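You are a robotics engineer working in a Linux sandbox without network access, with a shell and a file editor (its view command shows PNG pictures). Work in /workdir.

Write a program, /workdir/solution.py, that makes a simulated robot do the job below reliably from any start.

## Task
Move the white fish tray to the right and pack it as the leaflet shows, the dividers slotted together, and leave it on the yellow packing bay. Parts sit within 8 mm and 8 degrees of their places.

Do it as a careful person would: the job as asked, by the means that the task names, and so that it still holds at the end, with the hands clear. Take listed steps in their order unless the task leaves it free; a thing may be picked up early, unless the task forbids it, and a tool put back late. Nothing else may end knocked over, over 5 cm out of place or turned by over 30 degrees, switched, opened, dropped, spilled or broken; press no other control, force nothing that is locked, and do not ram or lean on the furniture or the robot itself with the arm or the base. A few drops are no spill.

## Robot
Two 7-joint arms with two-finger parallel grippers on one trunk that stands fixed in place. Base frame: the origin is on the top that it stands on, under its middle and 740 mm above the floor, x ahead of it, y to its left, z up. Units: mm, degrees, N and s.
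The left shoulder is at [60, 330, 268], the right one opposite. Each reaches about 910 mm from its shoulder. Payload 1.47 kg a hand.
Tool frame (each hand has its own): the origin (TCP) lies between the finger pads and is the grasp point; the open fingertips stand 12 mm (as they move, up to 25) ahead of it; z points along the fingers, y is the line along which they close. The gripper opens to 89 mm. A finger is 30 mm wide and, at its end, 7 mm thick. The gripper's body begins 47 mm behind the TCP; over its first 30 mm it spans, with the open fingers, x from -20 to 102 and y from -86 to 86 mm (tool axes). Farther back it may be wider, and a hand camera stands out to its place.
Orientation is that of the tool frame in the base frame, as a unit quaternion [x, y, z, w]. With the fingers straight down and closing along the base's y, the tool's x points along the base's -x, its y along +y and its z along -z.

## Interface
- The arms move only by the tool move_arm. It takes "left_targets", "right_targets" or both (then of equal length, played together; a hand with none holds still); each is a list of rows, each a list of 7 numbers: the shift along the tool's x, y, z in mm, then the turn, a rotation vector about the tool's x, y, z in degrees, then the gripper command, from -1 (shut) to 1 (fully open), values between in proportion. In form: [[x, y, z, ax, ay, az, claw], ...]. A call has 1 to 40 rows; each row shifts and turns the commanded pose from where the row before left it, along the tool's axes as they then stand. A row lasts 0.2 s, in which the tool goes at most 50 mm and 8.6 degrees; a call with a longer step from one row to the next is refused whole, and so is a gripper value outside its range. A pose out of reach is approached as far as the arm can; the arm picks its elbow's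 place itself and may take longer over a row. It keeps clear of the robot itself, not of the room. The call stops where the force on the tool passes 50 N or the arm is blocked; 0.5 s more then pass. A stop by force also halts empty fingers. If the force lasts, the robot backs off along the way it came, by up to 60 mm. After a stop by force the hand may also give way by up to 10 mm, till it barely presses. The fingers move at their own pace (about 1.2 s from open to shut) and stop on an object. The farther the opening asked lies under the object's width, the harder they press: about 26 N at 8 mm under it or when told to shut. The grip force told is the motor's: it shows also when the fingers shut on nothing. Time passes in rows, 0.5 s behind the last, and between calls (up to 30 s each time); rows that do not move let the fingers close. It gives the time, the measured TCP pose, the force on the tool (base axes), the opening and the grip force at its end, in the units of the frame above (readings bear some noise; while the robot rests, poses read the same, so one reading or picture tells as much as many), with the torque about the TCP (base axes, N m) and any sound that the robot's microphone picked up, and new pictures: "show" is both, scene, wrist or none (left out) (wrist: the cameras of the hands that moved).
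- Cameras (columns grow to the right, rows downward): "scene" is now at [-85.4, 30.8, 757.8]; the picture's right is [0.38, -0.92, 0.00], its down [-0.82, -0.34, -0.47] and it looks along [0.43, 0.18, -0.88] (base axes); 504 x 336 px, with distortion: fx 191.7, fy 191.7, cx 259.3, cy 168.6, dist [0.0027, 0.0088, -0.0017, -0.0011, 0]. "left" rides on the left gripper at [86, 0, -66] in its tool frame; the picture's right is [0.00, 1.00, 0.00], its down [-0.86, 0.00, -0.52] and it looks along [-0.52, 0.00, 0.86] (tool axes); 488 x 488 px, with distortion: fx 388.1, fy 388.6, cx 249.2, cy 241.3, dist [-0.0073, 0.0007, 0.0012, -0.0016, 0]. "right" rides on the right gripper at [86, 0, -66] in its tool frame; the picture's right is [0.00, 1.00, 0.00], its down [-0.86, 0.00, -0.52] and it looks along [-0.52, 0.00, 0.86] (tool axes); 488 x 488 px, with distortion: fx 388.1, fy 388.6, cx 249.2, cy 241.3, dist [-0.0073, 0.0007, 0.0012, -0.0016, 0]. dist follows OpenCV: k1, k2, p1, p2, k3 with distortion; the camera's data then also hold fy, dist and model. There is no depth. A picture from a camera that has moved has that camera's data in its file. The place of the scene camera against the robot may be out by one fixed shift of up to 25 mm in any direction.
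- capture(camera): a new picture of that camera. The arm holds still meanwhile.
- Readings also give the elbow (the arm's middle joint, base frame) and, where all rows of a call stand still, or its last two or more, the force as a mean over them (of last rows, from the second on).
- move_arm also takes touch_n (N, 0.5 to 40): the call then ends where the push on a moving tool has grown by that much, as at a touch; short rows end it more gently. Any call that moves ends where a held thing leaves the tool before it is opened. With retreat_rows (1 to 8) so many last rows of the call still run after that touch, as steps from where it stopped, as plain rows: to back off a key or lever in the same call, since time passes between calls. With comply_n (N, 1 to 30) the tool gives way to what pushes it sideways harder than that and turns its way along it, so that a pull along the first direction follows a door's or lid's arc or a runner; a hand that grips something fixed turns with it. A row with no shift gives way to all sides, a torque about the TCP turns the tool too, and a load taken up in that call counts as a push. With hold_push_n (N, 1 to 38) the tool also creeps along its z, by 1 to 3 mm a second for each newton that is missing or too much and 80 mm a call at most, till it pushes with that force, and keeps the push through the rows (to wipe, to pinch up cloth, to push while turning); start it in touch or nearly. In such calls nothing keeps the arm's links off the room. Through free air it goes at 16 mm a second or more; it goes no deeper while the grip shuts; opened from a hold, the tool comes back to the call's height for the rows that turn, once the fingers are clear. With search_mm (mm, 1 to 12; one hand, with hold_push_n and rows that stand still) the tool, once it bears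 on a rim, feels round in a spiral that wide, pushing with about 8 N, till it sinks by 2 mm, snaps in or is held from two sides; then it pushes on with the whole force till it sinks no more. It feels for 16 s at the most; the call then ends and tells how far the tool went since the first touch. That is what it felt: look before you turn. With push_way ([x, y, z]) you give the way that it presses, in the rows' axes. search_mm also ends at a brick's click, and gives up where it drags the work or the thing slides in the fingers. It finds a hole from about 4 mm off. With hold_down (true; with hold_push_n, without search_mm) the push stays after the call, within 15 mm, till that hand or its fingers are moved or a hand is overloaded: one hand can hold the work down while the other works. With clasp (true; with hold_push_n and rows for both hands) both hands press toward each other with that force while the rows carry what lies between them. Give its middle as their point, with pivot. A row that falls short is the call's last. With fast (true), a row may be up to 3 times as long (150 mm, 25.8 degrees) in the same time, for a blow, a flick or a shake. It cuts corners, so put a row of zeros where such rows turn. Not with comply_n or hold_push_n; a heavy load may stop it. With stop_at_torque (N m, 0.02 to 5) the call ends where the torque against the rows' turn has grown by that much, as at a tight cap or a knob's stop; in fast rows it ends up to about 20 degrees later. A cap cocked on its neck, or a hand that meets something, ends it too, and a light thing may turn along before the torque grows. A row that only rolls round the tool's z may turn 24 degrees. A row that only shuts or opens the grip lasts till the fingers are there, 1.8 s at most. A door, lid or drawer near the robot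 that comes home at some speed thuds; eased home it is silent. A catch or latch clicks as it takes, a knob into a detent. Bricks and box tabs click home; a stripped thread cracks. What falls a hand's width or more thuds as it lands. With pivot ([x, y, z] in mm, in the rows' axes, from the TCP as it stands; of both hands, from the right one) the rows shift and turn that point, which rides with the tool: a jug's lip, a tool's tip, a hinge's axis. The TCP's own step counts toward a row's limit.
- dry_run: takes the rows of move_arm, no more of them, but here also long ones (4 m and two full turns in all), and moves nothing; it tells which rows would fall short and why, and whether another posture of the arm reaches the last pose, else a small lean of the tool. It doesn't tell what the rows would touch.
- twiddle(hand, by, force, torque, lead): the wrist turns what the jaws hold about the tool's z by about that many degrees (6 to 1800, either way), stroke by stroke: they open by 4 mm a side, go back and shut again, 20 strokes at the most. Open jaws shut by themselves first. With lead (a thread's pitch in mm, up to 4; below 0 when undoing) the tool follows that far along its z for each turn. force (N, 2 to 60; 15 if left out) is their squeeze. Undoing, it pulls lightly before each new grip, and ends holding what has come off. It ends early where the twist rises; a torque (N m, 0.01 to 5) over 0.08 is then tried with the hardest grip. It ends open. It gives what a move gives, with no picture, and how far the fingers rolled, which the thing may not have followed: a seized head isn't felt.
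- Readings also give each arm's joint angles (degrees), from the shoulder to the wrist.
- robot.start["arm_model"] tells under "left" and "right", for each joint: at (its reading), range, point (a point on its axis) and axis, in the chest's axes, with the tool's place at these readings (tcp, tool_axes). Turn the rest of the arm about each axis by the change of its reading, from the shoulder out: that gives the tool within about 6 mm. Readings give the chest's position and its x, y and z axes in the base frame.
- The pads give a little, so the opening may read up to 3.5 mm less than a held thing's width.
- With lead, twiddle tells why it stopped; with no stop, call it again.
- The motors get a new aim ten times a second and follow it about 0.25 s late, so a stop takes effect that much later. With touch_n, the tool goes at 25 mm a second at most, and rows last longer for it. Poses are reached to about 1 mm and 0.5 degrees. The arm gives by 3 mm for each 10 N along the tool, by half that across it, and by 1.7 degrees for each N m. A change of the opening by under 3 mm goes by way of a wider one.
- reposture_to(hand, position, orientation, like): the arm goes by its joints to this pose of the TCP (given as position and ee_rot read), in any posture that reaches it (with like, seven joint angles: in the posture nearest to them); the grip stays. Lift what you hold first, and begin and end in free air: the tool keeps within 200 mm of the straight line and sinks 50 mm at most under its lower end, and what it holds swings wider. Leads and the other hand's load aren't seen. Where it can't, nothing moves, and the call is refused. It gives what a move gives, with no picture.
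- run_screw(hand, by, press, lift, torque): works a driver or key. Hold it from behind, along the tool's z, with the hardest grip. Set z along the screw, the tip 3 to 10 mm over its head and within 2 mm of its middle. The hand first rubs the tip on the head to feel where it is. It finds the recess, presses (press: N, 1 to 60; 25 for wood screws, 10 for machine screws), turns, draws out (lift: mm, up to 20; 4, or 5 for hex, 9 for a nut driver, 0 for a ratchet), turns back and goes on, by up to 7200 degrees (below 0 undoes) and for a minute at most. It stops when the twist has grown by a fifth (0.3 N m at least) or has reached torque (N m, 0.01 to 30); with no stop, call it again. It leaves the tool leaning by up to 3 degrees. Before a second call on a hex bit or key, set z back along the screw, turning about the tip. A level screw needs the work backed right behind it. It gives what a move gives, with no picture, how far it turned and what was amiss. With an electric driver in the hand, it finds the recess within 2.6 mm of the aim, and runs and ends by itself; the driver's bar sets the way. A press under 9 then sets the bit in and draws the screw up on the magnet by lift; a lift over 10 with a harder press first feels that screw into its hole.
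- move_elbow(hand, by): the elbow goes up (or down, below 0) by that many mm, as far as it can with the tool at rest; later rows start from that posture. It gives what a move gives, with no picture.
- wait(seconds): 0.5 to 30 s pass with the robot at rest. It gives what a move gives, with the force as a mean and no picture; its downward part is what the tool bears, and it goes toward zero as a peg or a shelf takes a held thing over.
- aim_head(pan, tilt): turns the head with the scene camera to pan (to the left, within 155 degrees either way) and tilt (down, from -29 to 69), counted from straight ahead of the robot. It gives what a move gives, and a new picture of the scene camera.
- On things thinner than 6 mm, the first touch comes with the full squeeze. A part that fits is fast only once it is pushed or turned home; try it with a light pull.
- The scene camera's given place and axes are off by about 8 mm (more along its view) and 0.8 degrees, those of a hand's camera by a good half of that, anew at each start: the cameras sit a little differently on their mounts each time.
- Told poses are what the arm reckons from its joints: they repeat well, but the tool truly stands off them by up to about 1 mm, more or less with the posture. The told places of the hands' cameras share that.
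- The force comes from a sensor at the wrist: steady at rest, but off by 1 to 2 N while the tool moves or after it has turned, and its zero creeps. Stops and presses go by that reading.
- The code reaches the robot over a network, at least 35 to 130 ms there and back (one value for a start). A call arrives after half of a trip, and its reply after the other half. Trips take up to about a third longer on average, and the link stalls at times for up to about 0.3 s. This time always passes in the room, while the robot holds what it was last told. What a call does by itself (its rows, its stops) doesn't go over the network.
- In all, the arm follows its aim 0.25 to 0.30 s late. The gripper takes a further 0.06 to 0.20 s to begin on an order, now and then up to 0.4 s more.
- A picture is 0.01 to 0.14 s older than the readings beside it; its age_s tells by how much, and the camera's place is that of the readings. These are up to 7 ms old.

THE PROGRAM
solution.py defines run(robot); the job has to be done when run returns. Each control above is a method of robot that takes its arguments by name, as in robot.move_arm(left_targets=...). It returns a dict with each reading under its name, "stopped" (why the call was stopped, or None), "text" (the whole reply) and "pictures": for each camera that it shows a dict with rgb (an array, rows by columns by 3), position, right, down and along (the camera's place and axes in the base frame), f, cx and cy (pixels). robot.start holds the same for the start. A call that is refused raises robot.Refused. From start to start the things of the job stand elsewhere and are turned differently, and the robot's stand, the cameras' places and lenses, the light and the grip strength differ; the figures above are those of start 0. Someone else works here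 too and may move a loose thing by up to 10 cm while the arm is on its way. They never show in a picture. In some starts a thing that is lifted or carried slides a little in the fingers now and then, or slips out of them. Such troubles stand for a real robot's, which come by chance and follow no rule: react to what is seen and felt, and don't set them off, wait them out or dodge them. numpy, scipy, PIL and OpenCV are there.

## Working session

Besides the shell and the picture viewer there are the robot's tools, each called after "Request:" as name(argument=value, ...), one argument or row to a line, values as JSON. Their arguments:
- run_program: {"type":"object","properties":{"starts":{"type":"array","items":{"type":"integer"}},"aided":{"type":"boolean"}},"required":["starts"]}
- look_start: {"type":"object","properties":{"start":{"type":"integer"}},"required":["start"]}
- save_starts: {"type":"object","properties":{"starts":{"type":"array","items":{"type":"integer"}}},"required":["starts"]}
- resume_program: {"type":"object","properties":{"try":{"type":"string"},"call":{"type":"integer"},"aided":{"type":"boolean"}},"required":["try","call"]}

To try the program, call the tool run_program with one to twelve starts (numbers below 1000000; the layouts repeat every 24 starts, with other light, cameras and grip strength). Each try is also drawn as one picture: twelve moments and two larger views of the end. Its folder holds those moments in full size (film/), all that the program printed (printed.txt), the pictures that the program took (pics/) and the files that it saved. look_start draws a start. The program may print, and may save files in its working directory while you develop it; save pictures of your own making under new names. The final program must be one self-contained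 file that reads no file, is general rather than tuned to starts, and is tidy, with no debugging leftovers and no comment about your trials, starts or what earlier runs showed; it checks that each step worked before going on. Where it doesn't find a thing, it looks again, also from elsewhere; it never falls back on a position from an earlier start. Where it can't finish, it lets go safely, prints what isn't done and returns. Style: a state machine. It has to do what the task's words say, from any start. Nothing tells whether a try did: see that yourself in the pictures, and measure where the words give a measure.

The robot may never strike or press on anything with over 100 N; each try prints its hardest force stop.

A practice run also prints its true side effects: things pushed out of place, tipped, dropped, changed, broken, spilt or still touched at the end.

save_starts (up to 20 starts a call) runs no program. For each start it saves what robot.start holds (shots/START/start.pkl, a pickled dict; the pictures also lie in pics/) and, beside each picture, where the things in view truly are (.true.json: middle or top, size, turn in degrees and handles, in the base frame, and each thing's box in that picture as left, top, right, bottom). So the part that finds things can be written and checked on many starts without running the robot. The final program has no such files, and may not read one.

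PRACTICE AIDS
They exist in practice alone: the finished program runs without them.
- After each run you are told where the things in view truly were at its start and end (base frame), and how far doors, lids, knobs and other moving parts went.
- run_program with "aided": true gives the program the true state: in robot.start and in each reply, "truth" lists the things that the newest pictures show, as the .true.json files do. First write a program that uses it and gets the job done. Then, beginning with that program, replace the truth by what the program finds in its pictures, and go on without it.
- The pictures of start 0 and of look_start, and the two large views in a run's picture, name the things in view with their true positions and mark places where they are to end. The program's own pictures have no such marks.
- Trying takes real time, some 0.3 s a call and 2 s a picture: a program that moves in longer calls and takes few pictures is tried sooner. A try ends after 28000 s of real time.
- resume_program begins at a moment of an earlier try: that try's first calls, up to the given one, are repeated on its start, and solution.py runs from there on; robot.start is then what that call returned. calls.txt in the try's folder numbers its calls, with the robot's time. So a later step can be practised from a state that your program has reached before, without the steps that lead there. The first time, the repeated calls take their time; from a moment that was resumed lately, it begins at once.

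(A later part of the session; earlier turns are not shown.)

```bash
cd /workdir && ls && cat mk.sh && wc -l src/* && cat src/a_vision.py
```

```text
__pycache__
dev
lg.sh
mk.sh
pics
runs
shots
solution.py
src
src_v1
start0
tab.py
#!/bin/sh
cd /workdir; if [ "$1" = final ]; then cat src/a_vision.py src/b_arm.py src/c_job.py > solution.py; else cat src/a_vision.py src/b_arm.py src/c_job.py src/z_dev.py $1 > solution.py; fi; python3 -m py_compile solution.py
  435 src/a_vision.py
  141 src/b_arm.py
  539 src/c_job.py
   65 src/z_dev.py
 1180 total
"""Slide the fish tray onto the packing bay and pack it as the leaflet shows.

Units are mm, degrees and N. Things are found by fitting their outlines to colour edges.
"""
import itertools
import math
from collections import Counter
from contextlib import suppress

import cv2
import numpy as np
from scipy.optimize import least_squares
from scipy.spatial.transform import Rotation

UP = np.array([0.0, 0.0, 1.0])


# ---------------------------------------------------------------- geometry

class Pose:
    """A rigid frame: origin p and axes R."""

    def __init__(self, p=(0, 0, 0), R=np.eye(3)):
        self.p, self.R = np.array(p, float), np.array(R, float)

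    def __matmul__(self, other):
        return Pose(self(other.p), self.R @ other.R)

    def __call__(self, points):
        return np.asarray(points, float) @ self.R.T + self.p

    def __add__(self, shift):
        return Pose(self.p + shift, self.R)

    def inverse(self):
        return Pose(-self.p @ self.R, self.R.T)

    def nudged(self, step):
        """This frame after a shift and a rotation vector in its own axes."""
        return self @ Pose(step[:3], cv2.Rodrigues(np.radians(np.array(step[3:], float)))[0])

    def step_to(self, other):
        step = self.inverse() @ other
        return np.r_[step.p, Rotation.from_matrix(step.R).as_rotvec(degrees=True)]

    def at_height(self, z):
        return Pose([*self.p[:2], z], self.R)

    @property
    def level(self):
        return place(*self.p, self.yaw)

    @property
    def yaw(self):
        return math.degrees(math.atan2(self.R[1, 0], self.R[0, 0]))

    @property
    def tilt(self):
        return math.degrees(math.acos(np.clip(self.R[2, 2], -1, 1)))


def place(x=0.0, y=0.0, z=0.0, yaw=0.0, pitch=0.0, roll=0.0):
    """An upright frame; pitch raises its +x end, roll raises its +y side."""
    return Pose((x, y, z), Rotation.from_euler("ZXY", [yaw, roll, -pitch], degrees=True).as_matrix())


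def ring(length, width, z, radius=0.0):
    """Points round a level rectangle with rounded corners."""
    arc = np.radians(np.linspace(0, 90, 5 if radius else 1))
    return [(sx * (length / 2 - radius + radius * math.cos(a)), sy * (width / 2 - radius + radius * math.sin(a)), z)
            for sx in (-1, 1) for sy in (-1, 1) for a in arc]


def lattice(size):
    """Points spread evenly through a box of that size about the origin."""
    counts = np.ceil(np.array(size) / (12, 16, 9))
    return np.array(list(itertools.product(*((np.arange(n) + 0.5) / n - 0.5 for n in counts)))) * size


def facing(pose):
    """Of a thing's two equal poses, end for end, the one that points away from the robot."""
    return pose if abs(pose.yaw) <= 90 else pose @ place(yaw=180)


def agree(a, b, distance, angle):
    step = a.step_to(b)
    return np.linalg.norm(step[:3]) < distance and np.linalg.norm(step[3:]) < angle


def tip_reach(opening):
    """How far the fingertips stand ahead of the TCP."""
    return math.sqrt(55 ** 2 - (opening / 2 - 9) ** 2) - 30


# ---------------------------------------------------------------- things

class Kind:
    """A kind of thing. Its frame lies under its middle, x along its length.

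    outlines: (colour, corners of a convex solid, 1 if the colour is inside it or -1 if around it).
    levels: heights at which its footprint shows the first outline's colour.
    bare: points that lack that colour, and so tell its top from its bottom.
    cue: a colour of it that stands out from the tray.
    """

    def __init__(self, name, size, levels, *outlines, bare=(), cue=None):
        self.name, self.size, self.levels = name, size, levels
        self.outlines = [(colour, np.array(points, float), side) for colour, points, side in outlines]
        self.colour = outlines[0][0]
        self.bare, self.cue = np.array(list(bare), float), cue or self.colour
        self.middle = place(z=size[2] / 2)


TAPE = 14.3
FILLET = ring(92.6, 52, 5.7, 10) + ring(91.6, 51.7, 26.4, 9.5) + ring(86.5, 46, 30, 7)
BRICK = ring(98, 53.4, 5, 5.5) + ring(97.2, 53.4, 19.5, 5.5) + ring(90.6, 48.5, 24, 4)
LABEL = ring(29.8, 29.8, 30)
UNDERSIDE = list(itertools.product((-36, -26, 26, 36), (-15, 0, 15), [0]))
LETTERING = list(itertools.product(range(-30, 31, 3), range(-12, 13, 3), [24]))
BAY = Kind("packing bay", (444, 320, 0), [0],
           ("yellow", ring(444, 320, 0), 1), ("yellow", ring(444 - 2 * TAPE, 320 - 2 * TAPE, 0), -1))
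TRAY = Kind("fish tray", (400, 275, 110), [100],
            ("white", ring(400, 274, 7, 27) + ring(400.5, 275, 100, 27) + ring(380.5, 252, 110, 34), 1))
LONG = Kind("long divider", (344, 4, 70), [25, 64], ("green", ring(344, 4, 0) + ring(344, 4, 70), 1),
            bare=itertools.product((-58.4, 58.4), [0], range(40, 68, 4)))
SHORT = Kind("short divider", (219, 4, 70), [25, 64], ("yellow", ring(219, 4, 0) + ring(219, 4, 70), 1),
             bare=itertools.product([0], [0], range(4, 32, 4)))
ICE = Kind("ice pack", (98, 54, 24), [20], ("blue", BRICK, 1), bare=LETTERING)
PACKED_ICE = Kind("ice pack", (98, 54, 24), [20], ("any blue", BRICK, 1), bare=LETTERING)
SALMON = Kind("salmon portion", (94, 52, 30), [24], ("orange", FILLET, 1), ("black", LABEL, 1), bare=UNDERSIDE)
COD = Kind("cod portion", (94, 52, 30), [24], ("cream", FILLET, 1), ("green", LABEL, 1), bare=UNDERSIDE, cue="green")
DIVIDERS = (LONG, SHORT)


# ---------------------------------------------------------------- vision

TABLE_CHROMA = np.array([-0.235, 0.265])
HAND_CAMERA = Pose((86, 0, 66), np.array([[0, -1, 0], [-0.856, 0, 0.517], [-0.517, 0, -0.856]]).T)
MOUNT_PLAY = (3, 3, 4, 0.4, 0.4, 0.4)
ON_LEVEL = (50, 50, 0, 0, 0, 30)
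CELL = 4.0


def sample(image, pixels, beyond=0.0):
    pixels = pixels.astype(np.float32)
    return cv2.remap(image, pixels[..., 0], pixels[..., 1], cv2.INTER_LINEAR, borderValue=beyond)


class Camera:
    """What is learnt about a camera: how it sits on its mount, and its colour cast."""

    def __init__(self):
        self.mount = np.zeros(6)
        self.cast = None


class Picture:
    def __init__(self, data, camera, opening=None):
        self.data, self.camera = data, camera
        axes = np.column_stack([data["right"], data["down"], data["along"]])
        self.told = Pose(data["position"], Rotation.from_matrix(axes).as_matrix())
        self.rgb = cv2.GaussianBlur(np.asarray(data["rgb"], np.float32), (0, 0), 0.7)
        logs = np.log(self.rgb + 4)
        chroma = logs[..., ::2] - logs[..., 1:2]
        table = np.linalg.norm(chroma - TABLE_CHROMA, axis=2) < 0.25
        table &= self.rgb[..., 1] < 130
        if camera.cast is None and table.mean() > 0.08:
            camera.cast = np.median(chroma[table], axis=0) - TABLE_CHROMA
        self.chroma = chroma if camera.cast is None else chroma - camera.cast
        self.masks = {}
        self.clear = np.zeros(self.rgb.shape[:2], np.float32)
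        self.clear[3:-3, 3:-3] = 1
        if opening is not None:
            self.hide_fingers(opening)

    def shade(self, points):
        """An image that is 1 where the convex solid with these corners shows."""
        hull = cv2.convexHull(np.round(self.project(points)).astype(np.int32))
        return cv2.fillConvexPoly(np.zeros_like(self.clear), hull, 1)

    def hide(self, points):
        self.clear *= 1 - self.shade(points)

    def hide_all_but(self, points):
        self.clear *= self.shade(points)

    def hide_thing(self, seen):
        length, width, height = seen.kind.size
        self.hide(seen.pose(ring(length + 10, width + 8, -3) + ring(length + 10, width + 8, height + 3)))

    def hide_fingers(self, opening):
        hand = self.told @ HAND_CAMERA.inverse()
        for side in (-1, 1):
            self.hide(hand([(x, side * (opening / 2 + y), z - tip_reach(opening))
                            for x in (-17, 17) for y, z in ((-1, -1), (9, -1), (16, 8), (-1, 50), (36, 50))]))

    def hide_tape(self, bay):
        """Keeps the bay's tape from passing for a yellow divider."""
        corners = np.array(ring(BAY.size[0] - TAPE, BAY.size[1] - TAPE, 0))
        for strip in ([0, 1], [1, 3], [3, 2], [2, 0]):
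            self.hide(bay(np.vstack(corners[strip, None] + ring(TAPE + 6, TAPE + 6, 0))))

    def project(self, points, mount=None):
        eye = self.told.nudged(self.camera.mount if mount is None else mount)
        ahead = (points - eye.p) @ eye.R
        x, y = np.moveaxis(np.clip(ahead[..., :2] / np.maximum(ahead[..., 2:], 1), -50, 50), -1, 0)
        k1, k2, p1, p2, k3 = self.data.get("dist", np.zeros(5))
        rr = x * x + y * y
        bent = rr < 3
        swell = rr * (k1 + rr * (k2 + rr * k3))
        u = x + bent * (x * swell + 2 * p1 * x * y + p2 * (rr + 2 * x * x))
        v = y + bent * (y * swell + 2 * p2 * x * y + p1 * (rr + 2 * y * y))
        return np.stack([self.data["f"] * u + self.data["cx"],
                         self.data.get("fy", self.data["f"]) * v + self.data["cy"]], -1)

    def mask(self, colour):
        if colour not in self.masks:
            red, blue = self.chroma[..., 0], self.chroma[..., 1]
            light = self.rgb.max(axis=2)
            glare = self.rgb.min(axis=2) > 235
            mask = {
                "yellow": lambda: (blue < np.where(light > 200, -0.4, -0.5)) & (red > -0.15) & (red < 0.36) & (light > 45),
                "green": lambda: (red < -0.27) & (blue < -0.08) & (light > 25),
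                "orange": lambda: (red > 0.3) & (red + 0.55 * blue > 0.08) & (light > 50),
                "blue": lambda: (red < -0.42) & (blue > 0.05) & (light > 40) | (red < -0.2) & (blue > 0.1) & (light > 180),
                "any blue": lambda: (blue - red > 0.3) & (blue > 0.08),
                "black": lambda: (abs(red) < 0.25) & (abs(blue) < 0.25) & (light < 150),
                "white": lambda: (abs(red) < 0.12) & (abs(blue) < 0.13) & (light > 70) | glare,
                "cream": lambda: (abs(red - 0.06) < 0.13) & (abs(blue + 0.14) < 0.2) & (light > 85) | glare,
            }[colour]().astype(np.uint8)
            if colour == "orange":
                mask = cv2.morphologyEx(mask, cv2.MORPH_CLOSE, np.ones((5, 5), np.uint8))
                cv2.drawContours(mask, cv2.findContours(mask, cv2.RETR_EXTERNAL, cv2.CHAIN_APPROX_SIMPLE)[0], -1, 1, -1)
            self.masks[colour] = mask.astype(np.float32)
        return self.masks[colour]

    def likelihood(self, colour):
        """The colour's mask, softened, and undecided where the view is not clear."""
        return 0.5 + (cv2.GaussianBlur(self.mask(colour), (0, 0), 0.8) - 0.5) * self.clear


class Edges:
    """Points along one outline of a thing, matched with the colour edges of one picture."""

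    def __init__(self, picture, outline, pose, reach):
        colour, corners, side = outline
        pixels = picture.project(pose(corners))
        hull = cv2.convexHull(pixels.astype(np.float32), returnPoints=False)[:, 0]
        points, normals = [], []
        for a, b in zip(hull, np.roll(hull, -1)):
            run = pixels[b] - pixels[a]
            length = np.linalg.norm(run) + 1e-6
            count = int(np.clip(max(length / 4, min(length, 24 / len(hull))), 1, 80))
            points.append(corners[a] + np.outer((np.arange(count) + 0.5) / count, corners[b] - corners[a]))
            normals.append(np.tile(side * np.array([run[1], -run[0]]) / length, (count, 1)))
        points, normals = np.vstack(points), np.vstack(normals)
        expected = picture.project(pose(points))
        offsets = np.arange(-reach - 2, reach + 2.1, 0.5)
        lines = expected[:, None] + offsets[:, None] * normals[:, None]
        shades = 100 * picture.chroma if colour == "any blue" else picture.rgb
        shades, inside, clear = (sample(image, lines) for image in (shades, picture.mask(colour), picture.clear))
        slope = np.linalg.norm(shades[:, 4:-2] - shades[:, 2:-4], axis=2)
        before, here, after = slope[:, :-2], slope[:, 1:-1], slope[:, 2:]
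        merit = here * (here >= before) * (here > after) * (here > 4)
        merit *= (inside[:, :-8] - inside[:, 8:] > 0.4) * (clear[:, 4:-4] > 0.99)
        best = np.arange(len(points)), np.argmax(merit / (1 + (offsets[4:-4] / reach) ** 2), axis=1)
        peak = 0.25 * (after - before)[best] / np.maximum((2 * here - before - after)[best], 1e-6)
        found = merit[best] > 0
        self.picture, self.points, self.normals = picture, points[found], normals[found]
        self.pixels = (expected + (offsets[4:-4][best[1]] + peak)[:, None] * normals)[found]
        self.total, self.in_view = len(points), int((clear[:, len(offsets) // 2] > 0.99).sum())

    def misses(self, pose, mount=None):
        return np.sum((self.picture.project(pose(self.points), mount) - self.pixels) * self.normals, axis=1)


class Sighting:
    """A thing as it is believed to lie. freedom: how far each of its six coordinates may be off."""

    def __init__(self, kind, pose, freedom=ON_LEVEL):
        self.kind, self.pose, self.freedom = kind, pose, np.array(freedom, float)
        self.match = self.in_view = self.cover = 0.0

    @property
    def turns(self):
        """The quarter turns about its length from its top to its uppermost face."""
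        return round(math.atan2(-self.pose.R[2, 1], self.pose.R[2, 2]) / (math.pi / 2)) % 4

    @property
    def width(self):
        return self.kind.size[1 + self.turns % 2]

    @property
    def depth(self):
        return self.kind.size[2 - self.turns % 2]

    @property
    def face(self):
        """The frame on the middle of its uppermost face."""
        return facing(self.pose @ self.kind.middle @ place(roll=90 * self.turns) @ place(z=self.depth / 2))


def fit(sightings, pictures, reaches=(14, 8, 4, 2), cameras=()):
    """Refines the sightings, and the mounts of the given cameras, till outlines and edges agree."""
    guesses = [s.pose for s in sightings]
    scales = np.array([s.freedom for s in sightings] + [MOUNT_PLAY for _ in cameras])
    free = scales > 0

    def unpack(x):
        steps = np.zeros(scales.shape)
        steps[free] = x * scales[free]
        return [g.nudged(step) for g, step in zip(guesses, steps)], dict(zip(cameras, steps[len(guesses):]))

    def residuals(x):
        poses, mounts = unpack(x)
        misses = np.concatenate([e.misses(pose, mounts.get(e.picture.camera))
                                 for pose, group in zip(poses, edges) for e in group]) / (reach / 4)
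        return np.r_[np.sign(misses) * np.sqrt(np.log1p(misses ** 2)), x]

    x = np.zeros(free.sum())
    for reach in reaches:
        edges = [[Edges(picture, outline, s.pose, reach) for outline in s.kind.outlines for picture in pictures]
                 for s in sightings]
        x = least_squares(residuals, x, method="lm", xtol=1e-4, ftol=1e-4, x_scale=1.0).x
        poses, mounts = unpack(x)
        for s, pose in zip(sightings, poses):
            s.pose = pose
        for camera, mount in mounts.items():
            camera.mount = mount
    for s, group in zip(sightings, edges):
        counts = np.array([((abs(e.misses(s.pose)) < 0.75 * reach).sum(), e.in_view, e.total) for e in group])
        hits, in_view, total = counts.reshape(-1, len(pictures), 3).sum(axis=1).T
        s.match, s.in_view = np.mean(hits / np.maximum(in_view, 8)), in_view.sum() / total.sum()
    return sightings[0]


def align(sighting, pictures, spread, floor=-math.inf, rounds=16, count=400):
    """Moves a rough sighting, by about the spread, to where it covers most of its colour and least else."""
    kind, guess, best = sighting.kind, sighting.pose @ sighting.kind.middle, np.zeros((1, 6))
    size, body = np.array(kind.size), lattice(kind.size)
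    views = [(picture, picture.likelihood(kind.colour)) for picture in pictures]
    chance = np.random.default_rng(0)
    for share in np.geomspace(1, 0.02, rounds):
        steps = np.vstack([best, chance.choice(best, count) + share * chance.normal(size=(count, 6)) * spread])
        middles = guess.p + steps[:, :3] @ guess.R.T
        axes = guess.R @ Rotation.from_rotvec(steps[:, 3:], degrees=True).as_matrix()
        points = middles[:, None] + body @ axes.swapaxes(1, 2)
        covers = np.array([sample(image, picture.project(points), 0.5).mean(axis=1) for picture, image in views])
        sights = np.array([np.einsum("ni,nij->nj", picture.told.p - middles, axes) for picture in pictures])
        areas = abs(sights) @ (1 / size) / np.linalg.norm(sights, axis=2) ** 3
        sunk = np.maximum(floor - points[..., 2].min(axis=1), 0)
        order = np.argsort(np.sum(areas * (0.5 + 0.02 * sunk - covers), axis=0))
        best = steps[order[:count // 25]]
    sighting.pose, sighting.cover = guess.nudged(best[0]) @ kind.middle.inverse(), covers[:, order[0]].mean()
    return sighting


def ground(area, height=0.0, border=0.0):
    """A level grid of points over area = (x from, x to, y from, y to)."""
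    xs, ys = (np.arange(low - border, high + border, CELL) for low, high in (area[:2], area[2:]))
    return np.stack(np.meshgrid(xs, ys, [height], indexing="ij"), -1)[:, :, 0]


def footprint(kind, yaw):
    """A kernel that answers 1 to the kind's footprint, standing clear, in a view from above."""
    length, width = kind.size[0], max(kind.size[1], 1.5 * CELL)
    half = math.ceil((math.hypot(length, width) / 2 + 25) / CELL)
    grid = np.mgrid[-half:half + 1, -half:half + 1].T.swapaxes(0, 1) * CELL @ place(yaw=yaw).R[:2, :2]
    outside = np.max(abs(grid) - [length / 2, width / 2], axis=2)
    body, margin = outside < 0, (outside > 7) & (outside < 19)
    if kind is BAY:
        body, margin = body & (outside > -TAPE), margin | (abs(outside + TAPE + 13) < 6)
    return (body / body.sum() - margin / margin.sum()).astype(np.float32)


def search(kind, picture, area, yaws, count=1):
    """The likeliest rough poses of things of a kind that stand on the table within the area."""
    points = ground(area, border=kind.size[0] / 2 + 40)
    mask = picture.mask(kind.colour) * picture.clear
    above = np.min([sample(mask, picture.project(points + level * UP)) for level in kind.levels], axis=0)
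    answers = np.array([cv2.filter2D(above, -1, footprint(kind, yaw), borderType=cv2.BORDER_CONSTANT) for yaw in yaws])
    best = answers.max(axis=0) * np.all((points[..., :2] >= area[::2]) & (points[..., :2] <= area[1::2]), axis=2)
    poses = []
    while len(poses) < count and best.max() > 0.12:
        i, j = np.unravel_index(best.argmax(), best.shape)
        poses.append(place(*points[i, j], yaws[answers[:, i, j].argmax()]))
        near = abs(poses[-1].inverse()(points)[..., :2]) < (0.95 * kind.size[0], 0.7 * kind.size[1] + 15)
        best[near.all(axis=2)] = 0
    return poses


def patches(colour, picture, area, height=30.0):
    """The middles of a colour's patches within the area, turned along their length, the largest first."""
    points = ground(area, height)
    above = (sample(picture.mask(colour) * picture.clear, picture.project(points)) > 0.5).astype(np.uint8)
    count, labels = cv2.connectedComponents(cv2.dilate(above, np.ones((3, 3))))
    groups = sorted((points[labels * above == label] for label in range(1, count)), key=len, reverse=True)
    poses = []
    for group in groups:
        if len(group) >= 15:
            middle, (length, width), yaw = cv2.minAreaRect(group[:, :2].astype(np.float32))
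            poses.append(place(*middle, height, yaw + 90 * (width > length)))
    return poses


def find_standing(kind, picture, area, count=1, least=0.5):
    """Sightings of things of a kind that stand upright on the table or in the rack."""
    found = []
    for pose in search(kind, picture, area, np.arange(-90, 90, 2 if kind in DIVIDERS else 6), count):
        if kind in DIVIDERS:
            seen = align(Sighting(kind, pose + 4 * UP, (1, 3, 0, 0, 0, 1)), [picture], (30, 3, 0, 0, 0, 1))
            if seen.cover > 0.9:
                found.append(fit([seen], [picture], (6, 4, 2)))
        else:
            found.append(fit([Sighting(kind, pose)], [picture]))
    return [seen for seen in found if seen.match > least and seen.in_view > 0.6]


def find_lying(kind, pictures, area, floor=0.0):
    """The best sighting of a thing of a kind, whichever way up it lies, or None."""
    def merit(seen):
        bare = np.mean([sample(p.likelihood(kind.colour), p.project(seen.pose(kind.bare))[None]) for p in pictures])
        return seen.match + 0.3 * seen.in_view - bare + 0.03 * seen.pose.R[2, 2]

    roughs = patches(kind.colour, pictures[0], area, floor + 30)[:4]
    if kind.cue != kind.colour:
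        roughs += [rough @ place(yaw=yaw) for rough in patches(kind.cue, pictures[0], area)[:2] for yaw in (0, 90)]
    found = []
    for rough, roll in itertools.product(roughs, (0, 60, 120) if kind in DIVIDERS else (0, 90)):
        seen = align(Sighting(kind, rough @ place(roll=roll) @ kind.middle.inverse()), pictures, (20, 20, 20, 20, 10, 10), floor)
        if seen.cover > 0.6:
            for flip in (0, 180):
                pose = seen.pose @ kind.middle @ place(roll=flip) @ kind.middle.inverse()
                found.append(fit([Sighting(kind, pose, (3, 3, 3, 3, 2, 2))], pictures, (8, 4, 2)))
    return max((seen for seen in found if seen.match > 0.5 and seen.in_view > 0.3), key=merit, default=None)
```

```bash
cd /workdir && cat src/b_arm.py
```

```text
# ---------------------------------------------------------------- arms

FLIP = np.array([1.0, -1.0, -1.0])
FULL_OPENING = 88.9
SHOULDER = (60.0, 330.0)
CLEAR_HEIGHT = 200.0


class Setback(Exception):
    """A step did not work out."""


def viewpoint(target, distance, yaw=0.0, pitch=20.0, roll=0.0):
    """The hand pose from which its camera looks at the target."""
    hand = place(yaw=yaw, pitch=pitch, roll=roll)
    return hand + (np.asarray(target, float) - (hand @ HAND_CAMERA)(distance * UP))


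class Arm:
    """One arm. Its hand frame is the tool frame turned over: x toward the camera, z up the wrist.

    held: the pose, in the hand frame, of the part that it holds.
    """

    def __init__(self, robot, side):
        self.robot, self.side = robot, side
        self.camera = Camera()
        self.asked_opening = FULL_OPENING
        self.held = None
        self.read(robot.start)

    def read(self, reply):
        axes = Rotation.from_quat(reply[self.side + "_ee_rot"]).as_matrix()
        self.pose = Pose(reply[self.side + "_position"], axes * FLIP)
        self.opening = reply[self.side + "_gripper_width"]
        return reply.get("stopped")

    def play(self, steps, **options):
        claw = min(1.0, 2 * self.asked_opening / FULL_OPENING - 1)
        rows = [[*map(float, step * np.tile(FLIP, 2)), float(claw)] for step in steps]
        for first in range(0, len(rows), 40):
            stopped = self.read(self.robot.move_arm(**{self.side + "_targets": rows[first:first + 40]}, **options))
            if stopped:
                return stopped
        return None

    def steps(self, goals, stride, swing):
        poses = [self.pose]
        for goal in goals:
            start = poses[-1]
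            whole = start.step_to(goal)
            count = max(1, math.ceil(np.linalg.norm(whole[:3]) / stride), math.ceil(np.linalg.norm(whole[3:]) / swing))
            poses += [start.nudged(whole * i / count) for i in range(1, count + 1)]
        return [a.step_to(b) for a, b in zip(poses, poses[1:])]

    def move(self, *goals, stride=35.0, swing=7.0, exact=False):
        """Goes through free air by way of the goals."""
        stopped = self.play(self.steps(goals, stride, swing))
        for _ in range(2):
            if stopped or agree(self.pose, goals[-1], *((1, 0.6) if exact else (5, 2))):
                break
            stopped = self.play(self.steps(goals[-1:], stride, swing))
        if stopped:
            raise Setback(stopped)
        if not agree(self.pose, goals[-1], *((2.5, 1.5) if exact else (25, 6))):
            raise Setback(f"the {self.side} arm does not reach its goal")

    def feel(self, *goals, stride=3.0, swing=2.0, force=4.0):
        """Goes gently by way of the goals; False if the hand meets something on the way."""
        for goal in goals:
            touched = None
            while stopped := self.play(self.steps([goal], stride, swing), touch_n=force):
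                if "as was asked" not in stopped:
                    raise Setback(stopped)
                if touched is not None and np.linalg.norm(self.pose.p - goal.p) > touched - 1.5:
                    return False
                touched, stride = np.linalg.norm(self.pose.p - goal.p), min(stride, 1.5)
        return True

    def rise(self, height):
        if self.pose.p[2] < height:
            self.move(self.pose.at_height(height), stride=20)

    def back_off(self):
        self.move(self.pose @ place(z=30), stride=8)
        self.rise(CLEAR_HEIGHT)

    def unwind(self, goal):
        """Goes to the goal by the joints, ending with the elbow up and the forearm untwisted."""
        sign = -1 if self.side == "left" else 1
        bearing = math.degrees(math.atan2(goal.p[1] + sign * SHOULDER[1], goal.p[0] - SHOULDER[0]))
        try:
            self.read(self.robot.reposture_to(
                hand=self.side, position=goal.p.tolist(), orientation=Rotation.from_matrix(goal.R * FLIP).as_quat().tolist(),
                like=[sign * bearing, -15, 0, 120, 0, 75, sign * (bearing - goal.yaw)]))
        except self.robot.Refused:
            self.move(goal)

    def grip(self, opening):
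        self.asked_opening = opening
        stopped = self.play([np.zeros(6)] * 2)
        if stopped:
            raise Setback(stopped)

    def take(self, part):
        self.grip(max(part.width - 7, 0))
        if not -3 < self.opening - part.width < 4:
            raise Setback(f"the fingers missed the {part.kind.name}")
        held = self.pose.inverse() @ part.pose
        self.held = held + (0, -held(part.kind.middle.p)[1], 0)

    @property
    def still_holds(self):
        return self.opening > self.asked_opening + 2

    def carry(self, *poses, exact=False):
        """Moves the held part by way of the poses."""
        self.move(*(pose @ self.held.inverse() for pose in poses), stride=22, swing=6, exact=exact)

    def let_go(self, room):
        """Opens a crack first, so that a thin part settles between the fingers instead of toppling."""
        self.held, width = None, self.opening
        if room > 7:
            self.grip(width + 3.5)
        self.grip(width + room)
        self.back_off()

    def drag(self, start, *goals):
        """Sets the shut fingertips down at the start and, pressing lightly, slides them by way of the goals."""
        hand = start @ place(z=tip_reach(0))
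        self.asked_opening = 0
        self.move(hand @ place(z=220), hand @ place(z=130))
        self.feel(hand @ place(z=-15), stride=5)
        steps = self.steps([goal @ start.inverse() @ self.pose for goal in goals], 2, 2)
        self.play([np.zeros(6)] * 3 + steps, hold_push_n=4, push_way=(-self.pose.R[2] * FLIP).tolist(), touch_n=15)
        self.back_off()

    def look(self):
        return Picture(self.robot.capture(camera=self.side)["pictures"][self.side], self.camera, self.opening)
```

```bash
cd /workdir && sed -n 1,420p src/c_job.py
```

```text
# ---------------------------------------------------------------- the job

FLOOR, RIM, WALL = 21.0, 110.0, 24.0
MOUTH = ring(342, 218, RIM, 20)
TRAY_GRIP = place(0, -125, 88)
SLOT, COLUMN, ROW = 58.4, 116.7, 56.5
LEAFLET = [
    (LONG, place(0, 0, FLOOR)),
    (SHORT, place(SLOT, 0, FLOOR, 90)), (SHORT, place(-SLOT, 0, FLOOR, 90)),
    (ICE, place(0, -ROW, FLOOR)), (ICE, place(0, ROW, FLOOR)),
    (SALMON, place(COLUMN, -ROW, FLOOR)), (SALMON, place(-COLUMN, ROW, FLOOR)),
    (COD, place(COLUMN, ROW, FLOOR)), (COD, place(-COLUMN, -ROW, FLOOR)),
]
IN_TRAY = {ICE: PACKED_ICE}
FOOT_RADIUS = 81.5
TABLE_EDGE = 620.0
KNUCKLE_HEIGHT = 72.0
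PARKED = place(330, -420, 330)
# Where to look, to the left of the bay's middle: the dividers' rack, the packs, and the place that the tray came from.
RACK, STOCK, SPARE = 230.0, 390.0, -340.0


def around(point, reach):
    return point[0] - reach, min(point[0] + reach, TABLE_EDGE), point[1] - reach, point[1] + reach


def grasp(part, along=0.0, pitch=0.0):
    """The hand's pose for gripping a part across its uppermost face."""
    face = part.face if part.face.tilt > 6 else part.face.level
    depth = 20 if part.width < 10 else 15
    return face @ place(along, 0, 7 - depth, pitch=pitch) @ place(z=tip_reach(part.width) - 7)


def hand_gap(kind):
    """How far from a part's middle each hand grips when both hold it."""
    return min(35.0, kind.size[0] / 4)


class Job:
    """The state machine: each state is a method that returns the next one."""

    def __init__(self, robot):
        self.robot = robot
        self.left, self.right = Arm(robot, "left"), Arm(robot, "right")
        self.bay = self.tray = None
        self.leeway = 0.0
        self.step = 0
        self.placed, self.fallen = {}, set()
        self.part = self.first_hold = self.missed = None
        self.tries = Counter()

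    def run(self):
        state = self.prepare
        while state:
            try:
                state = state()
            except (Setback, self.robot.Refused) as trouble:
                print(f"{state.__name__}: {trouble}")
                state = self.recover if self.may_try("recover", 25) else self.finish

    def may_try(self, what, limit):
        self.tries[what] += 1
        return self.tries[what] <= limit

    @property
    def kind(self):
        return LEAFLET[self.step][0]

    @property
    def seat(self):
        return LEAFLET[self.step][1]

    @property
    def berth(self):
        """Where the tray belongs: as near the bay's middle as the left arm's foot allows, less any leeway."""
        overlap = SHOULDER[0] + FOOT_RADIUS + TRAY.size[0] / 2 - self.bay.p[0]
        return self.bay + (max(overlap, 0), -self.leeway, 0)

    @property
    def missing(self):
        """The kinds of the parts that were fetched but are not in their places, the latest first."""
        steps = [step for step in range(len(LEAFLET)) if self.tries[step] and step not in self.placed]
        return list(dict.fromkeys(LEAFLET[step][0] for step in reversed(steps)))

    # ---- states of the job

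    def prepare(self):
        self.left.rise(400)
        self.right.rise(330)
        self.left.unwind(place(400, 560, 380, pitch=10))
        self.right.unwind(PARKED)
        return self.find_bay

    def find_bay(self):
        """Finds the bay, and from several views of its tape how the left camera sits."""
        for y in (250, 400, 100):
            self.left.move(viewpoint((340, y, 0), 520))
            pictures = [self.left.look()]
            rough = search(BAY, pictures[0], around((340, y), 200), np.arange(-20, 21, 2))
            if not rough:
                continue
            middle, corner = rough[0].p, rough[0]((190, 110, 0))
            for view in (viewpoint(middle, 400, 85, 0), viewpoint(corner, 290, 60, 10),
                         viewpoint(corner, 290, -40, 10), viewpoint(middle, 400, -85, 0)):
                self.left.move(view)
                pictures.append(self.left.look())
            bay = fit([Sighting(BAY, rough[0])], pictures, (20, 12, 6, 3, 2), [self.left.camera])
            if bay.match > 0.3:
                self.bay = bay.pose
                for seen in find_standing(LONG, pictures[0], around(self.bay.p, 260)):
                    self.make_room(seen, seen.pose.p)
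                return self.inspect
        raise Setback("the packing bay is not to be seen")

    def inspect(self):
        """Looks at the tray and what is in it, and picks the next thing to do."""
        top_view = self.locate_tray()
        if not agree(self.tray, self.berth, 5, 2) and self.may_try("tray", 12):
            return self.move_tray
        side_view = self.watch()
        fit([Sighting(TRAY, self.tray, np.zeros(6))], [side_view], cameras=[self.right.camera])
        self.check_seats(top_view, side_view)
        if len(self.placed) == len(LEAFLET):
            return self.finish
        self.step = min(set(range(len(LEAFLET))) - set(self.placed))
        if not self.may_try(self.step, 15):
            return self.finish
        for seen in self.placed.values():
            top_view.hide_thing(seen)
        if any(patches(IN_TRAY.get(kind, kind).cue, top_view, around(self.tray.p, 220)) for kind in self.missing):
            return self.search_tray
        return self.find_part

    def move_tray(self):
        """Slides the tray along the table by its wall, pinched lightly since the foam is brittle."""
        arm = self.right
        arm.asked_opening = 50
        self.left.move(viewpoint(self.tray.p + (0, 30, 0), 540, 60, 15))
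        for _ in range(4):
            aimed = self.tray @ TRAY_GRIP
            arm.move(aimed.at_height(CLEAR_HEIGHT), aimed.at_height(RIM + 35), exact=True)
            self.track_tray(self.left.look())
            if agree(aimed, self.tray @ TRAY_GRIP, 4, 2):
                break
        if not arm.feel(self.tray @ TRAY_GRIP):
            raise Setback("the fingers met the tray's rim")
        self.track_tray(self.left.look())
        if not agree(arm.pose, self.tray @ TRAY_GRIP, 6, 3):
            raise Setback("the tray has moved")
        arm.grip(WALL + 6)
        arm.grip(WALL - 2)
        short = self.berth + (8, -15, 0)
        squared = short + (0, 0.8 * (self.tray.p[1] - short.p[1]), 0)
        pace = 3 if self.placed else 10
        arm.move(squared @ TRAY_GRIP, stride=pace, swing=pace / 5)
        self.left.move(viewpoint(self.berth.p, 540, 60, 15))
        arm.move(short @ TRAY_GRIP, stride=pace)
        for _ in range(3):
            self.tray = (arm.pose @ TRAY_GRIP.inverse()).level.at_height(0)
            self.track_tray(self.left.look())
            if agree(self.tray, self.berth, 1.2, 0.5):
                break
            arm.feel(self.berth @ self.tray.inverse() @ arm.pose, swing=0.5)
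        arm.grip(50)
        arm.rise(CLEAR_HEIGHT)
        self.take_watch()
        return self.inspect

    def find_part(self):
        """Looks over the table for the part that the leaflet shows next."""
        kind = self.kind
        if kind in self.fallen or self.tries[self.step] % 4 == 0:
            return self.search_table
        first = (0, RACK - 40) if kind in DIVIDERS else (0, STOCK)
        for number, (ahead, left) in enumerate([first, (60, STOCK - 100), (-60, STOCK + 80), (0, SPARE)]):
            target = self.beside_bay(left) + (ahead, 0, 0)
            picture = self.survey(kind, viewpoint(target, 480, pitch=26), unwind=not number)
            found = [s for s in find_standing(kind, picture, around(target, 300), 4) if not self.in_tray(s)]
            found = [s for s in found if s.match * s.in_view > 0.65 * max(t.match * t.in_view for t in found)]
            if found:
                handy = self.tray((2 * self.seat.p[0] * (kind not in DIVIDERS), 0, 0))
                self.part = min(found, key=lambda s: np.linalg.norm(s.pose.p - handy))
                return self.inspect if self.make_room(self.part, self.part.pose.p) else self.approach
        return self.search_table

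    def approach(self):
        """Hovers over the part and looks at it again from close by."""
        arm, thin = self.left, self.kind in DIVIDERS
        arm.asked_opening = self.part.width + 14
        for _ in range(4):
            aimed, hand = self.part.pose, self.part_grasp()
            arm.move(hand.at_height(CLEAR_HEIGHT + 40), hand + (100 if thin else 70) * UP)
            self.part = fit([Sighting(self.kind, aimed, (0, 5, 0, 0, 0, 2) if thin else ON_LEVEL)], [arm.look()])
            if self.part.match < 0.5:
                break
            if agree(aimed, self.part.pose, 6, 4):
                return self.pick
        raise Setback(f"the {self.kind.name} is not where it was")

    def pick(self):
        """Grips the part and lifts it. Beside a flat one, the fingertips feel for what it lies on."""
        arm, part, hand = self.left, self.part, self.part_grasp()
        if self.missed and agree(self.missed, part.face, 5, 10):
            self.missed = None
            return self.jostle
        self.missed = part.face
        arm.asked_opening = part.width + 14
        above = hand @ place(z=35)
        if not agree(arm.pose, above, 90, 10):
            arm.move(above + 150 * UP, above + 80 * UP)
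        if not arm.feel(above, stride=5) or not arm.feel(hand):
            depth = tip_reach(arm.opening) - part.face.inverse()(arm.pose.p)[2]
            if depth < min(part.depth - 5, 8):
                raise Setback(f"the fingers have no room beside the {part.kind.name}")
            arm.move(arm.pose @ place(z=tip_reach(part.width) - tip_reach(arm.opening) - 1))
        if not part.turns:
            part.pose = facing(part.pose)
        arm.take(part)
        self.first_hold, self.missed = arm.held, None
        arm.move(arm.pose @ place(z=25), stride=8)
        height = RIM + part.depth + (110 if part.pose.tilt > 6 else 20)
        arm.carry(part.face.level.at_height(height) @ part.face.inverse() @ part.pose)
        if not arm.still_holds:
            raise Setback(f"the {part.kind.name} slipped out")
        return self.deliver()

    def slot_in(self):
        """Lowers a divider past the rim askew, where its ends have room, then squares it and seats it."""
        arm = self.left
        askew = place(yaw=10 if self.kind is LONG else -15)
        arm.carry(self.tray @ place(z=RIM + 15, yaw=20))
        side_view = self.watch()
        self.track_tray(side_view)
        self.check_hold(side_view, (8, 4, 2))
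        seat = self.tray @ self.seat
        arm.carry(seat.at_height(RIM + 20) @ askew, seat.at_height(RIM + 6) @ askew, exact=True)
        way = [seat.at_height(RIM - 9) @ askew, seat.at_height(RIM - 9)]
        if not arm.feel(*(pose @ arm.held.inverse() for pose in way), stride=1.5, swing=1):
            raise Setback(f"the {self.kind.name} met the rim")
        arm.carry(way[-1], exact=True)
        arm.feel(seat.at_height(FLOOR - 4) @ arm.held.inverse(), stride=2, force=5)
        if (arm.pose @ arm.held).p[2] > FLOOR + 11:
            raise Setback(f"the {self.kind.name} does not go home")
        arm.let_go(18)
        if self.kind is SHORT:
            self.leeway = 0.0
        return self.inspect

    def lay_in(self):
        """Lowers a pack as far into its cell as the knuckles allow, leaning away from the wall."""
        arm = self.left
        lean = place(roll=math.copysign(4, self.seat.p[1]))
        arm.carry((self.tray @ self.seat).at_height(RIM + 20) @ lean)
        self.track_tray(self.watch())
        self.check_hold(arm.look(), (30, 16, 8, 4))
        seat = self.tray @ self.seat @ lean
        arm.carry(seat.at_height(RIM + 20), seat.at_height(RIM + 8), exact=True)
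        lowest = (seat @ arm.held.inverse()).at_height(KNUCKLE_HEIGHT + 3 * (self.seat.p[0] < 0))
        if not arm.feel(lowest):
            if arm.pose.p[2] > lowest.p[2] + 8:
                raise Setback(f"the {self.kind.name} does not go into its cell")
            arm.move(arm.pose + 3 * UP)
        self.track_tray(self.watch())
        if not agree(seat, self.tray @ self.seat @ lean, 4, 3):
            raise Setback("the tray has moved")
        arm.let_go(5)
        self.leeway = 0.0
        return self.inspect

    # ---- states for parts that have fallen or lie badly

    def search_tray(self):
        """Finds what lies out of place in the tray, and how to get at it."""
        pictures = self.look_around(TRAY, self.tray.p)
        for picture in pictures:
            picture.hide_all_but(self.tray(TRAY.outlines[0][1]))
            for seen in self.placed.values():
                picture.hide_thing(seen)
        for kind in self.missing:
            self.part = part = find_lying(IN_TRAY.get(kind, kind), pictures, around(self.tray.p, 220), FLOOR)
            if not part:
                continue
            part.kind = kind
            if part.face.p[2] + abs(part.face.R[2, 0]) * kind.size[0] / 2 > FLOOR + 50:
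                return self.pick
            if kind in DIVIDERS and self.placed:
                self.part, self.missed = self.placed[max(self.placed)], None
                return self.pick
            if kind in DIVIDERS and abs(part.face.p[1] - self.tray.p[1]) < 18:
                return self.pick
            return self.nudge
        return self.find_part

    def search_table(self):
        """Finds the next part on the table, however it lies."""
        for left in (RACK, STOCK, SPARE) if self.kind in DIVIDERS else (STOCK, RACK, SPARE):
            target = self.beside_bay(left)
            pictures = self.look_around(self.kind, target)
            for picture in pictures:
                picture.hide(self.tray(MOUTH))
            self.part = part = find_lying(self.kind, pictures, around(target, 260))
            if not part:
                continue
            if self.make_room(part, part.face.p):
                return self.inspect
            propped = part.width > 10 and abs(part.face.R[2, 1]) > 0.2 and part.face.p[2] < 28
            return self.jostle if propped else self.pick
        raise Setback(f"no {self.kind.name} is to be seen")

    def nudge(self):
        """Slides a pack to the middle of its cell, or a flat divider to the middle of the tray."""
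        face = self.part.face.level
        if self.part.kind in DIVIDERS:
            aside = face.p[1] - self.tray.p[1]
            start = place(*face.p, roll=0.25 * aside) + (0, -0.25 * aside, 0)
            self.left.drag(start, start + (self.tray.p - face.p) * (1, 1, 0))
        elif agree(face.at_height(FLOOR), self.tray @ self.seat, 50, 91):
            self.left.drag(face, (self.tray @ self.seat).at_height(face.p[2]))
        else:
            print(f"The {self.part.kind.name} lies in another cell, where the fingers cannot grip it")
            return self.finish
        return self.inspect

    def jostle(self):
        """Makes room for the fingers: slides a pack to and fro, rakes a divider down from what it leans on."""
        part, face = self.part, self.part.face
        if part.kind not in DIVIDERS:
            self.left.drag(*(face.level @ place(y=across) for across in (0, 16, -16, 0)))
            return self.inspect
        outward = np.sign(face.p[1] - self.tray.p[1])
        beyond_rack = face.p[1] > self.beside_bay(RACK + 45)[1]
        if abs(face.R[2, 1]) > 0.2:
            side = np.sign(face.R[2, 1] if part.turns % 2 else -face.R[2, 1])
        else:
            side = -1 if beyond_rack else outward
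        shift = face.level.R @ (0, -side * (30 if beyond_rack or self.in_tray(part) else 65), 0)
        if not self.make_room(part, face.p + shift):
            behind = place(*face((0, side * part.width / 2, 0)), face.yaw, roll=20 * side) @ place(y=11 * side)
            self.left.drag(behind, behind + shift)
        return self.inspect

    def hand_over(self):
        """Turns the part's top toward the right hand, which takes it the right way up."""
        top = self.left.held.R[:, 2]
        spot = place(*self.beside_bay(SPARE + 100) + 260 * UP, yaw=18)
        turn = place(yaw=-90 * (top[1] > 0.7))
        self.right.unwind(PARKED)
        self.left.move(spot.at_height(self.left.pose.p[2]), spot @ turn, spot @ turn @ turn,
                       spot @ place(roll=-45 if abs(top[1]) > 0.7 else -90) @ turn @ turn, stride=20, swing=5)
        pose = facing(self.left.pose @ self.left.held)
        upright = Sighting(self.part.kind, Pose())
        along = pose.inverse()(self.left.pose.p)[0]
        hand = pose @ grasp(upright, along - math.copysign(2 * hand_gap(upright.kind), along))
        self.right.asked_opening = upright.width + 18
        self.right.move(hand @ place(z=120), hand @ place(z=35), exact=True)
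        if not self.right.feel(hand):
            raise Setback(f"the right hand met the {upright.kind.name}")
        self.right.grip(max(upright.width - 7, 0))
        if not -3 < self.right.opening - upright.width < 4:
            raise Setback(f"the fingers missed the {upright.kind.name}")
        self.right.held = self.right.pose.inverse() @ pose
        self.right.held.p[1] = 0
        self.left.let_go(7)
        self.left.move(self.left.pose + (0, 100, 60))
        self.left.unwind(viewpoint(self.beside_bay(RACK / 2), 520, pitch=22))
        return self.set_aside

    def set_aside(self):
        """Puts the held part down level on a free part of the table, to be picked afresh."""
        arm = self.right if self.right.held else self.left
        if arm is self.left:
            self.right.unwind(PARKED)
        held = Sighting(self.part.kind, arm.held)
        spot = place(*self.beside_bay(SPARE - 45 * (self.tries["aside"] % 3))) + held.depth * UP
        self.tries["aside"] += 1
        hand = spot @ held.face.inverse()
        arm.move(hand + (RIM + 20) * UP, hand + 75 * UP, stride=22, exact=True)
        arm.feel(hand + -12 * UP, stride=2, force=5)
        arm.let_go(14)
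        self.leeway = 0.0
        return self.inspect

    def recover(self):
        """After a setback: goes on with what a hand still holds, else frees the hands and looks again."""
        for arm in (self.right, self.left):
            if arm.held:
                arm.grip(arm.asked_opening)
                if not arm.still_holds:
                    arm.held = None
                    self.fallen.add(self.part.kind)
            if not arm.held and arm.pose.p[2] < CLEAR_HEIGHT - 10:
                arm.grip(arm.opening + 6)
                arm.move(arm.pose @ place(z=40), stride=10)
        for arm in (self.right, self.left):
            arm.rise(CLEAR_HEIGHT)
        if self.left.held and self.may_try(("deliver", self.step, self.tries[self.step]), 1):
            return self.deliver()
        if self.left.held or self.right.held:
            return self.set_aside
        self.right.unwind(PARKED)
        return self.inspect if self.bay else self.find_bay

    def finish(self):
        """Sets down what is still held, takes the hands clear and tells what is not done."""
        for arm in (self.right, self.left):
            with suppress(Setback, self.robot.Refused):
                if arm.held:
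                    arm.feel(arm.pose.at_height(tip_reach(arm.opening)))
                if arm.held or arm.pose.p[2] < CLEAR_HEIGHT - 10:
                    arm.let_go(8)
        self.leeway = 0.0
        if not (self.tray and agree(self.tray, self.berth, 15, 5)):
            print("Not done: the tray is not on the packing bay")
        for step, (kind, seat) in enumerate(LEAFLET):
            if step not in self.placed or not agree(self.placed[step].pose, self.tray @ seat, 8, 8):
                print(f"Not done: part {step + 1} ({kind.name}) is not in its place")
        return None
```

```bash
cd /workdir && sed -n 421,1000p src/c_job.py
```

```text
    # ---- choices

    def beside_bay(self, left):
        return np.array([self.berth.p[0], self.bay.p[1] + left, 0.0])

    def in_tray(self, seen):
        return np.all(abs((self.tray.inverse() @ seen.pose @ seen.kind.middle).p[:2]) < np.array(TRAY.size[:2]) / 2)

    def make_room(self, part, spot):
        """Has the tray slid aside if the knuckles could not pass it to grip the part at that spot."""
        needed = 53 if part.width < 10 else 92
        gap = self.berth.inverse()(spot)[1] - TRAY.size[1] / 2
        if self.tray and self.in_tray(part) or not -TRAY.size[1] / 2 < gap < needed:
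            return False
        self.leeway += needed + 10 - gap
        return True

    def part_grasp(self):
        """How to grip the part, so that the hand has room where the part is to go."""
        slope = self.part.face.R[2, 0]
        if self.part.turns and abs(slope) > 0.15:
            return grasp(self.part, math.copysign(min(85, self.part.kind.size[0] / 2 - 23), slope))
        if self.part.turns:
            return grasp(self.part, hand_gap(self.part.kind))
        if self.part.kind in DIVIDERS:
            return grasp(self.part, 28 * (self.part.kind is SHORT))
        return grasp(self.part, pitch=-15 * (self.seat.p[0] < 0))

    def deliver(self):
        """The state that deals with the part in the left hand."""
        if self.part.turns:
            return self.hand_over
        if self.part.kind is not self.kind or self.part in self.placed.values():
            return self.set_aside
        return self.slot_in if self.kind in DIVIDERS else self.lay_in

    # ---- looks

    def survey(self, kind, view, unwind=False):
        """A picture by the left camera, fit for seeking a thing of that kind."""
        if view.p[1] < self.right.pose.p[1] + 220:
            self.right.unwind(PARKED)
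        self.left.asked_opening = FULL_OPENING
        if unwind:
            self.left.unwind(view)
        else:
            self.left.move(view)
        picture = self.left.look()
        if kind is SHORT:
            picture.hide_tape(self.bay)
        return picture

    def look_around(self, kind, target):
        views = viewpoint(target, 480, pitch=26), viewpoint(target, 460, 65, 10), viewpoint(target, 460, -45, 15)
        return [self.survey(kind, view, unwind=view is views[0]) for view in views]

    def locate_tray(self):
        """Finds the tray with the left camera and returns the picture that shows it."""
        spots = [self.beside_bay(left) for left in (-220, 0, -380)]
        for spot in ([self.tray.p] if self.tray else []) + spots:
            picture = self.survey(TRAY, viewpoint(spot, 520, pitch=22))
            with suppress(Setback):
                self.track_tray(picture)
                return picture
        raise Setback("the tray is not to be seen")

    def track_tray(self, picture):
        found = [fit([Sighting(TRAY, self.tray)], [picture])] if self.tray else []
        if not found or found[0].match < 0.6:
            found += find_standing(TRAY, picture, (150, 520, -300, 420), least=0.4)
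        best = max(found, key=lambda seen: seen.match, default=None)
        if not best or best.match < 0.4 or best.in_view < 0.6:
            raise Setback("the tray is not where it was")
        self.tray = facing(best.pose)

    def take_watch(self):
        """Puts the right hand where its camera sees the tray from the side."""
        view = viewpoint(self.tray.p + 90 * UP, 480, -62, -22)
        if not agree(self.right.pose, view, 10, 3):
            self.right.asked_opening = FULL_OPENING
            self.right.move(view)

    def watch(self):
        self.take_watch()
        return self.right.look()

    def check_seats(self, top_view, side_view):
        """Notes which parts are in their places."""
        for picture in (top_view, side_view):
            picture.hide_all_but(self.tray(MOUTH))
        self.placed = {}
        for step, (kind, seat) in enumerate(LEAFLET):
            goal = Sighting(kind, self.tray @ seat)
            if kind in DIVIDERS:
                seen = fit([Sighting(kind, goal.pose, (0, 3, 3, 0, 0, 2))], [top_view, side_view], (8, 4, 2))
                seen.pose.p[2] = max(seen.pose.p[2], FLOOR)
                limits = (4.5, 2) if step == self.step == 0 else (8, 5)
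            else:
                seen = fit([Sighting(IN_TRAY.get(kind, kind), goal.pose, (8, 8, 0, 0, 0, 8))], [top_view])
                limits = (6.5, 7) if self.tries[step] < 4 else (30, 30)
            if seen.match > 0.35 and agree(seen.pose, goal.pose, *limits):
                self.placed[step] = seen

    def check_hold(self, picture, reaches):
        """Measures how the part has slid in the left hand."""
        arm = self.left
        expected = arm.pose @ arm.held
        seen = Sighting(IN_TRAY.get(self.kind, self.kind), expected, (3, 0.5, 3, 0.3, 2, 0.3))
        if self.kind in DIVIDERS:
            align(seen, [picture], (20, 0, 5, 0, 4, 0))
        if fit([seen], [picture], reaches).match < 0.5:
            raise Setback(f"the {self.kind.name} is not in the hand as it should be")
        arm.held = arm.held.nudged(expected.step_to(seen.pose) * (1, 0, 1, 0, 1, 0))
        if not agree(arm.held.inverse(), self.first_hold.inverse(), 14, 12):
            raise Setback(f"the {self.kind.name} has slid too far in the fingers")


def run(robot):
    Job(robot).run()
```

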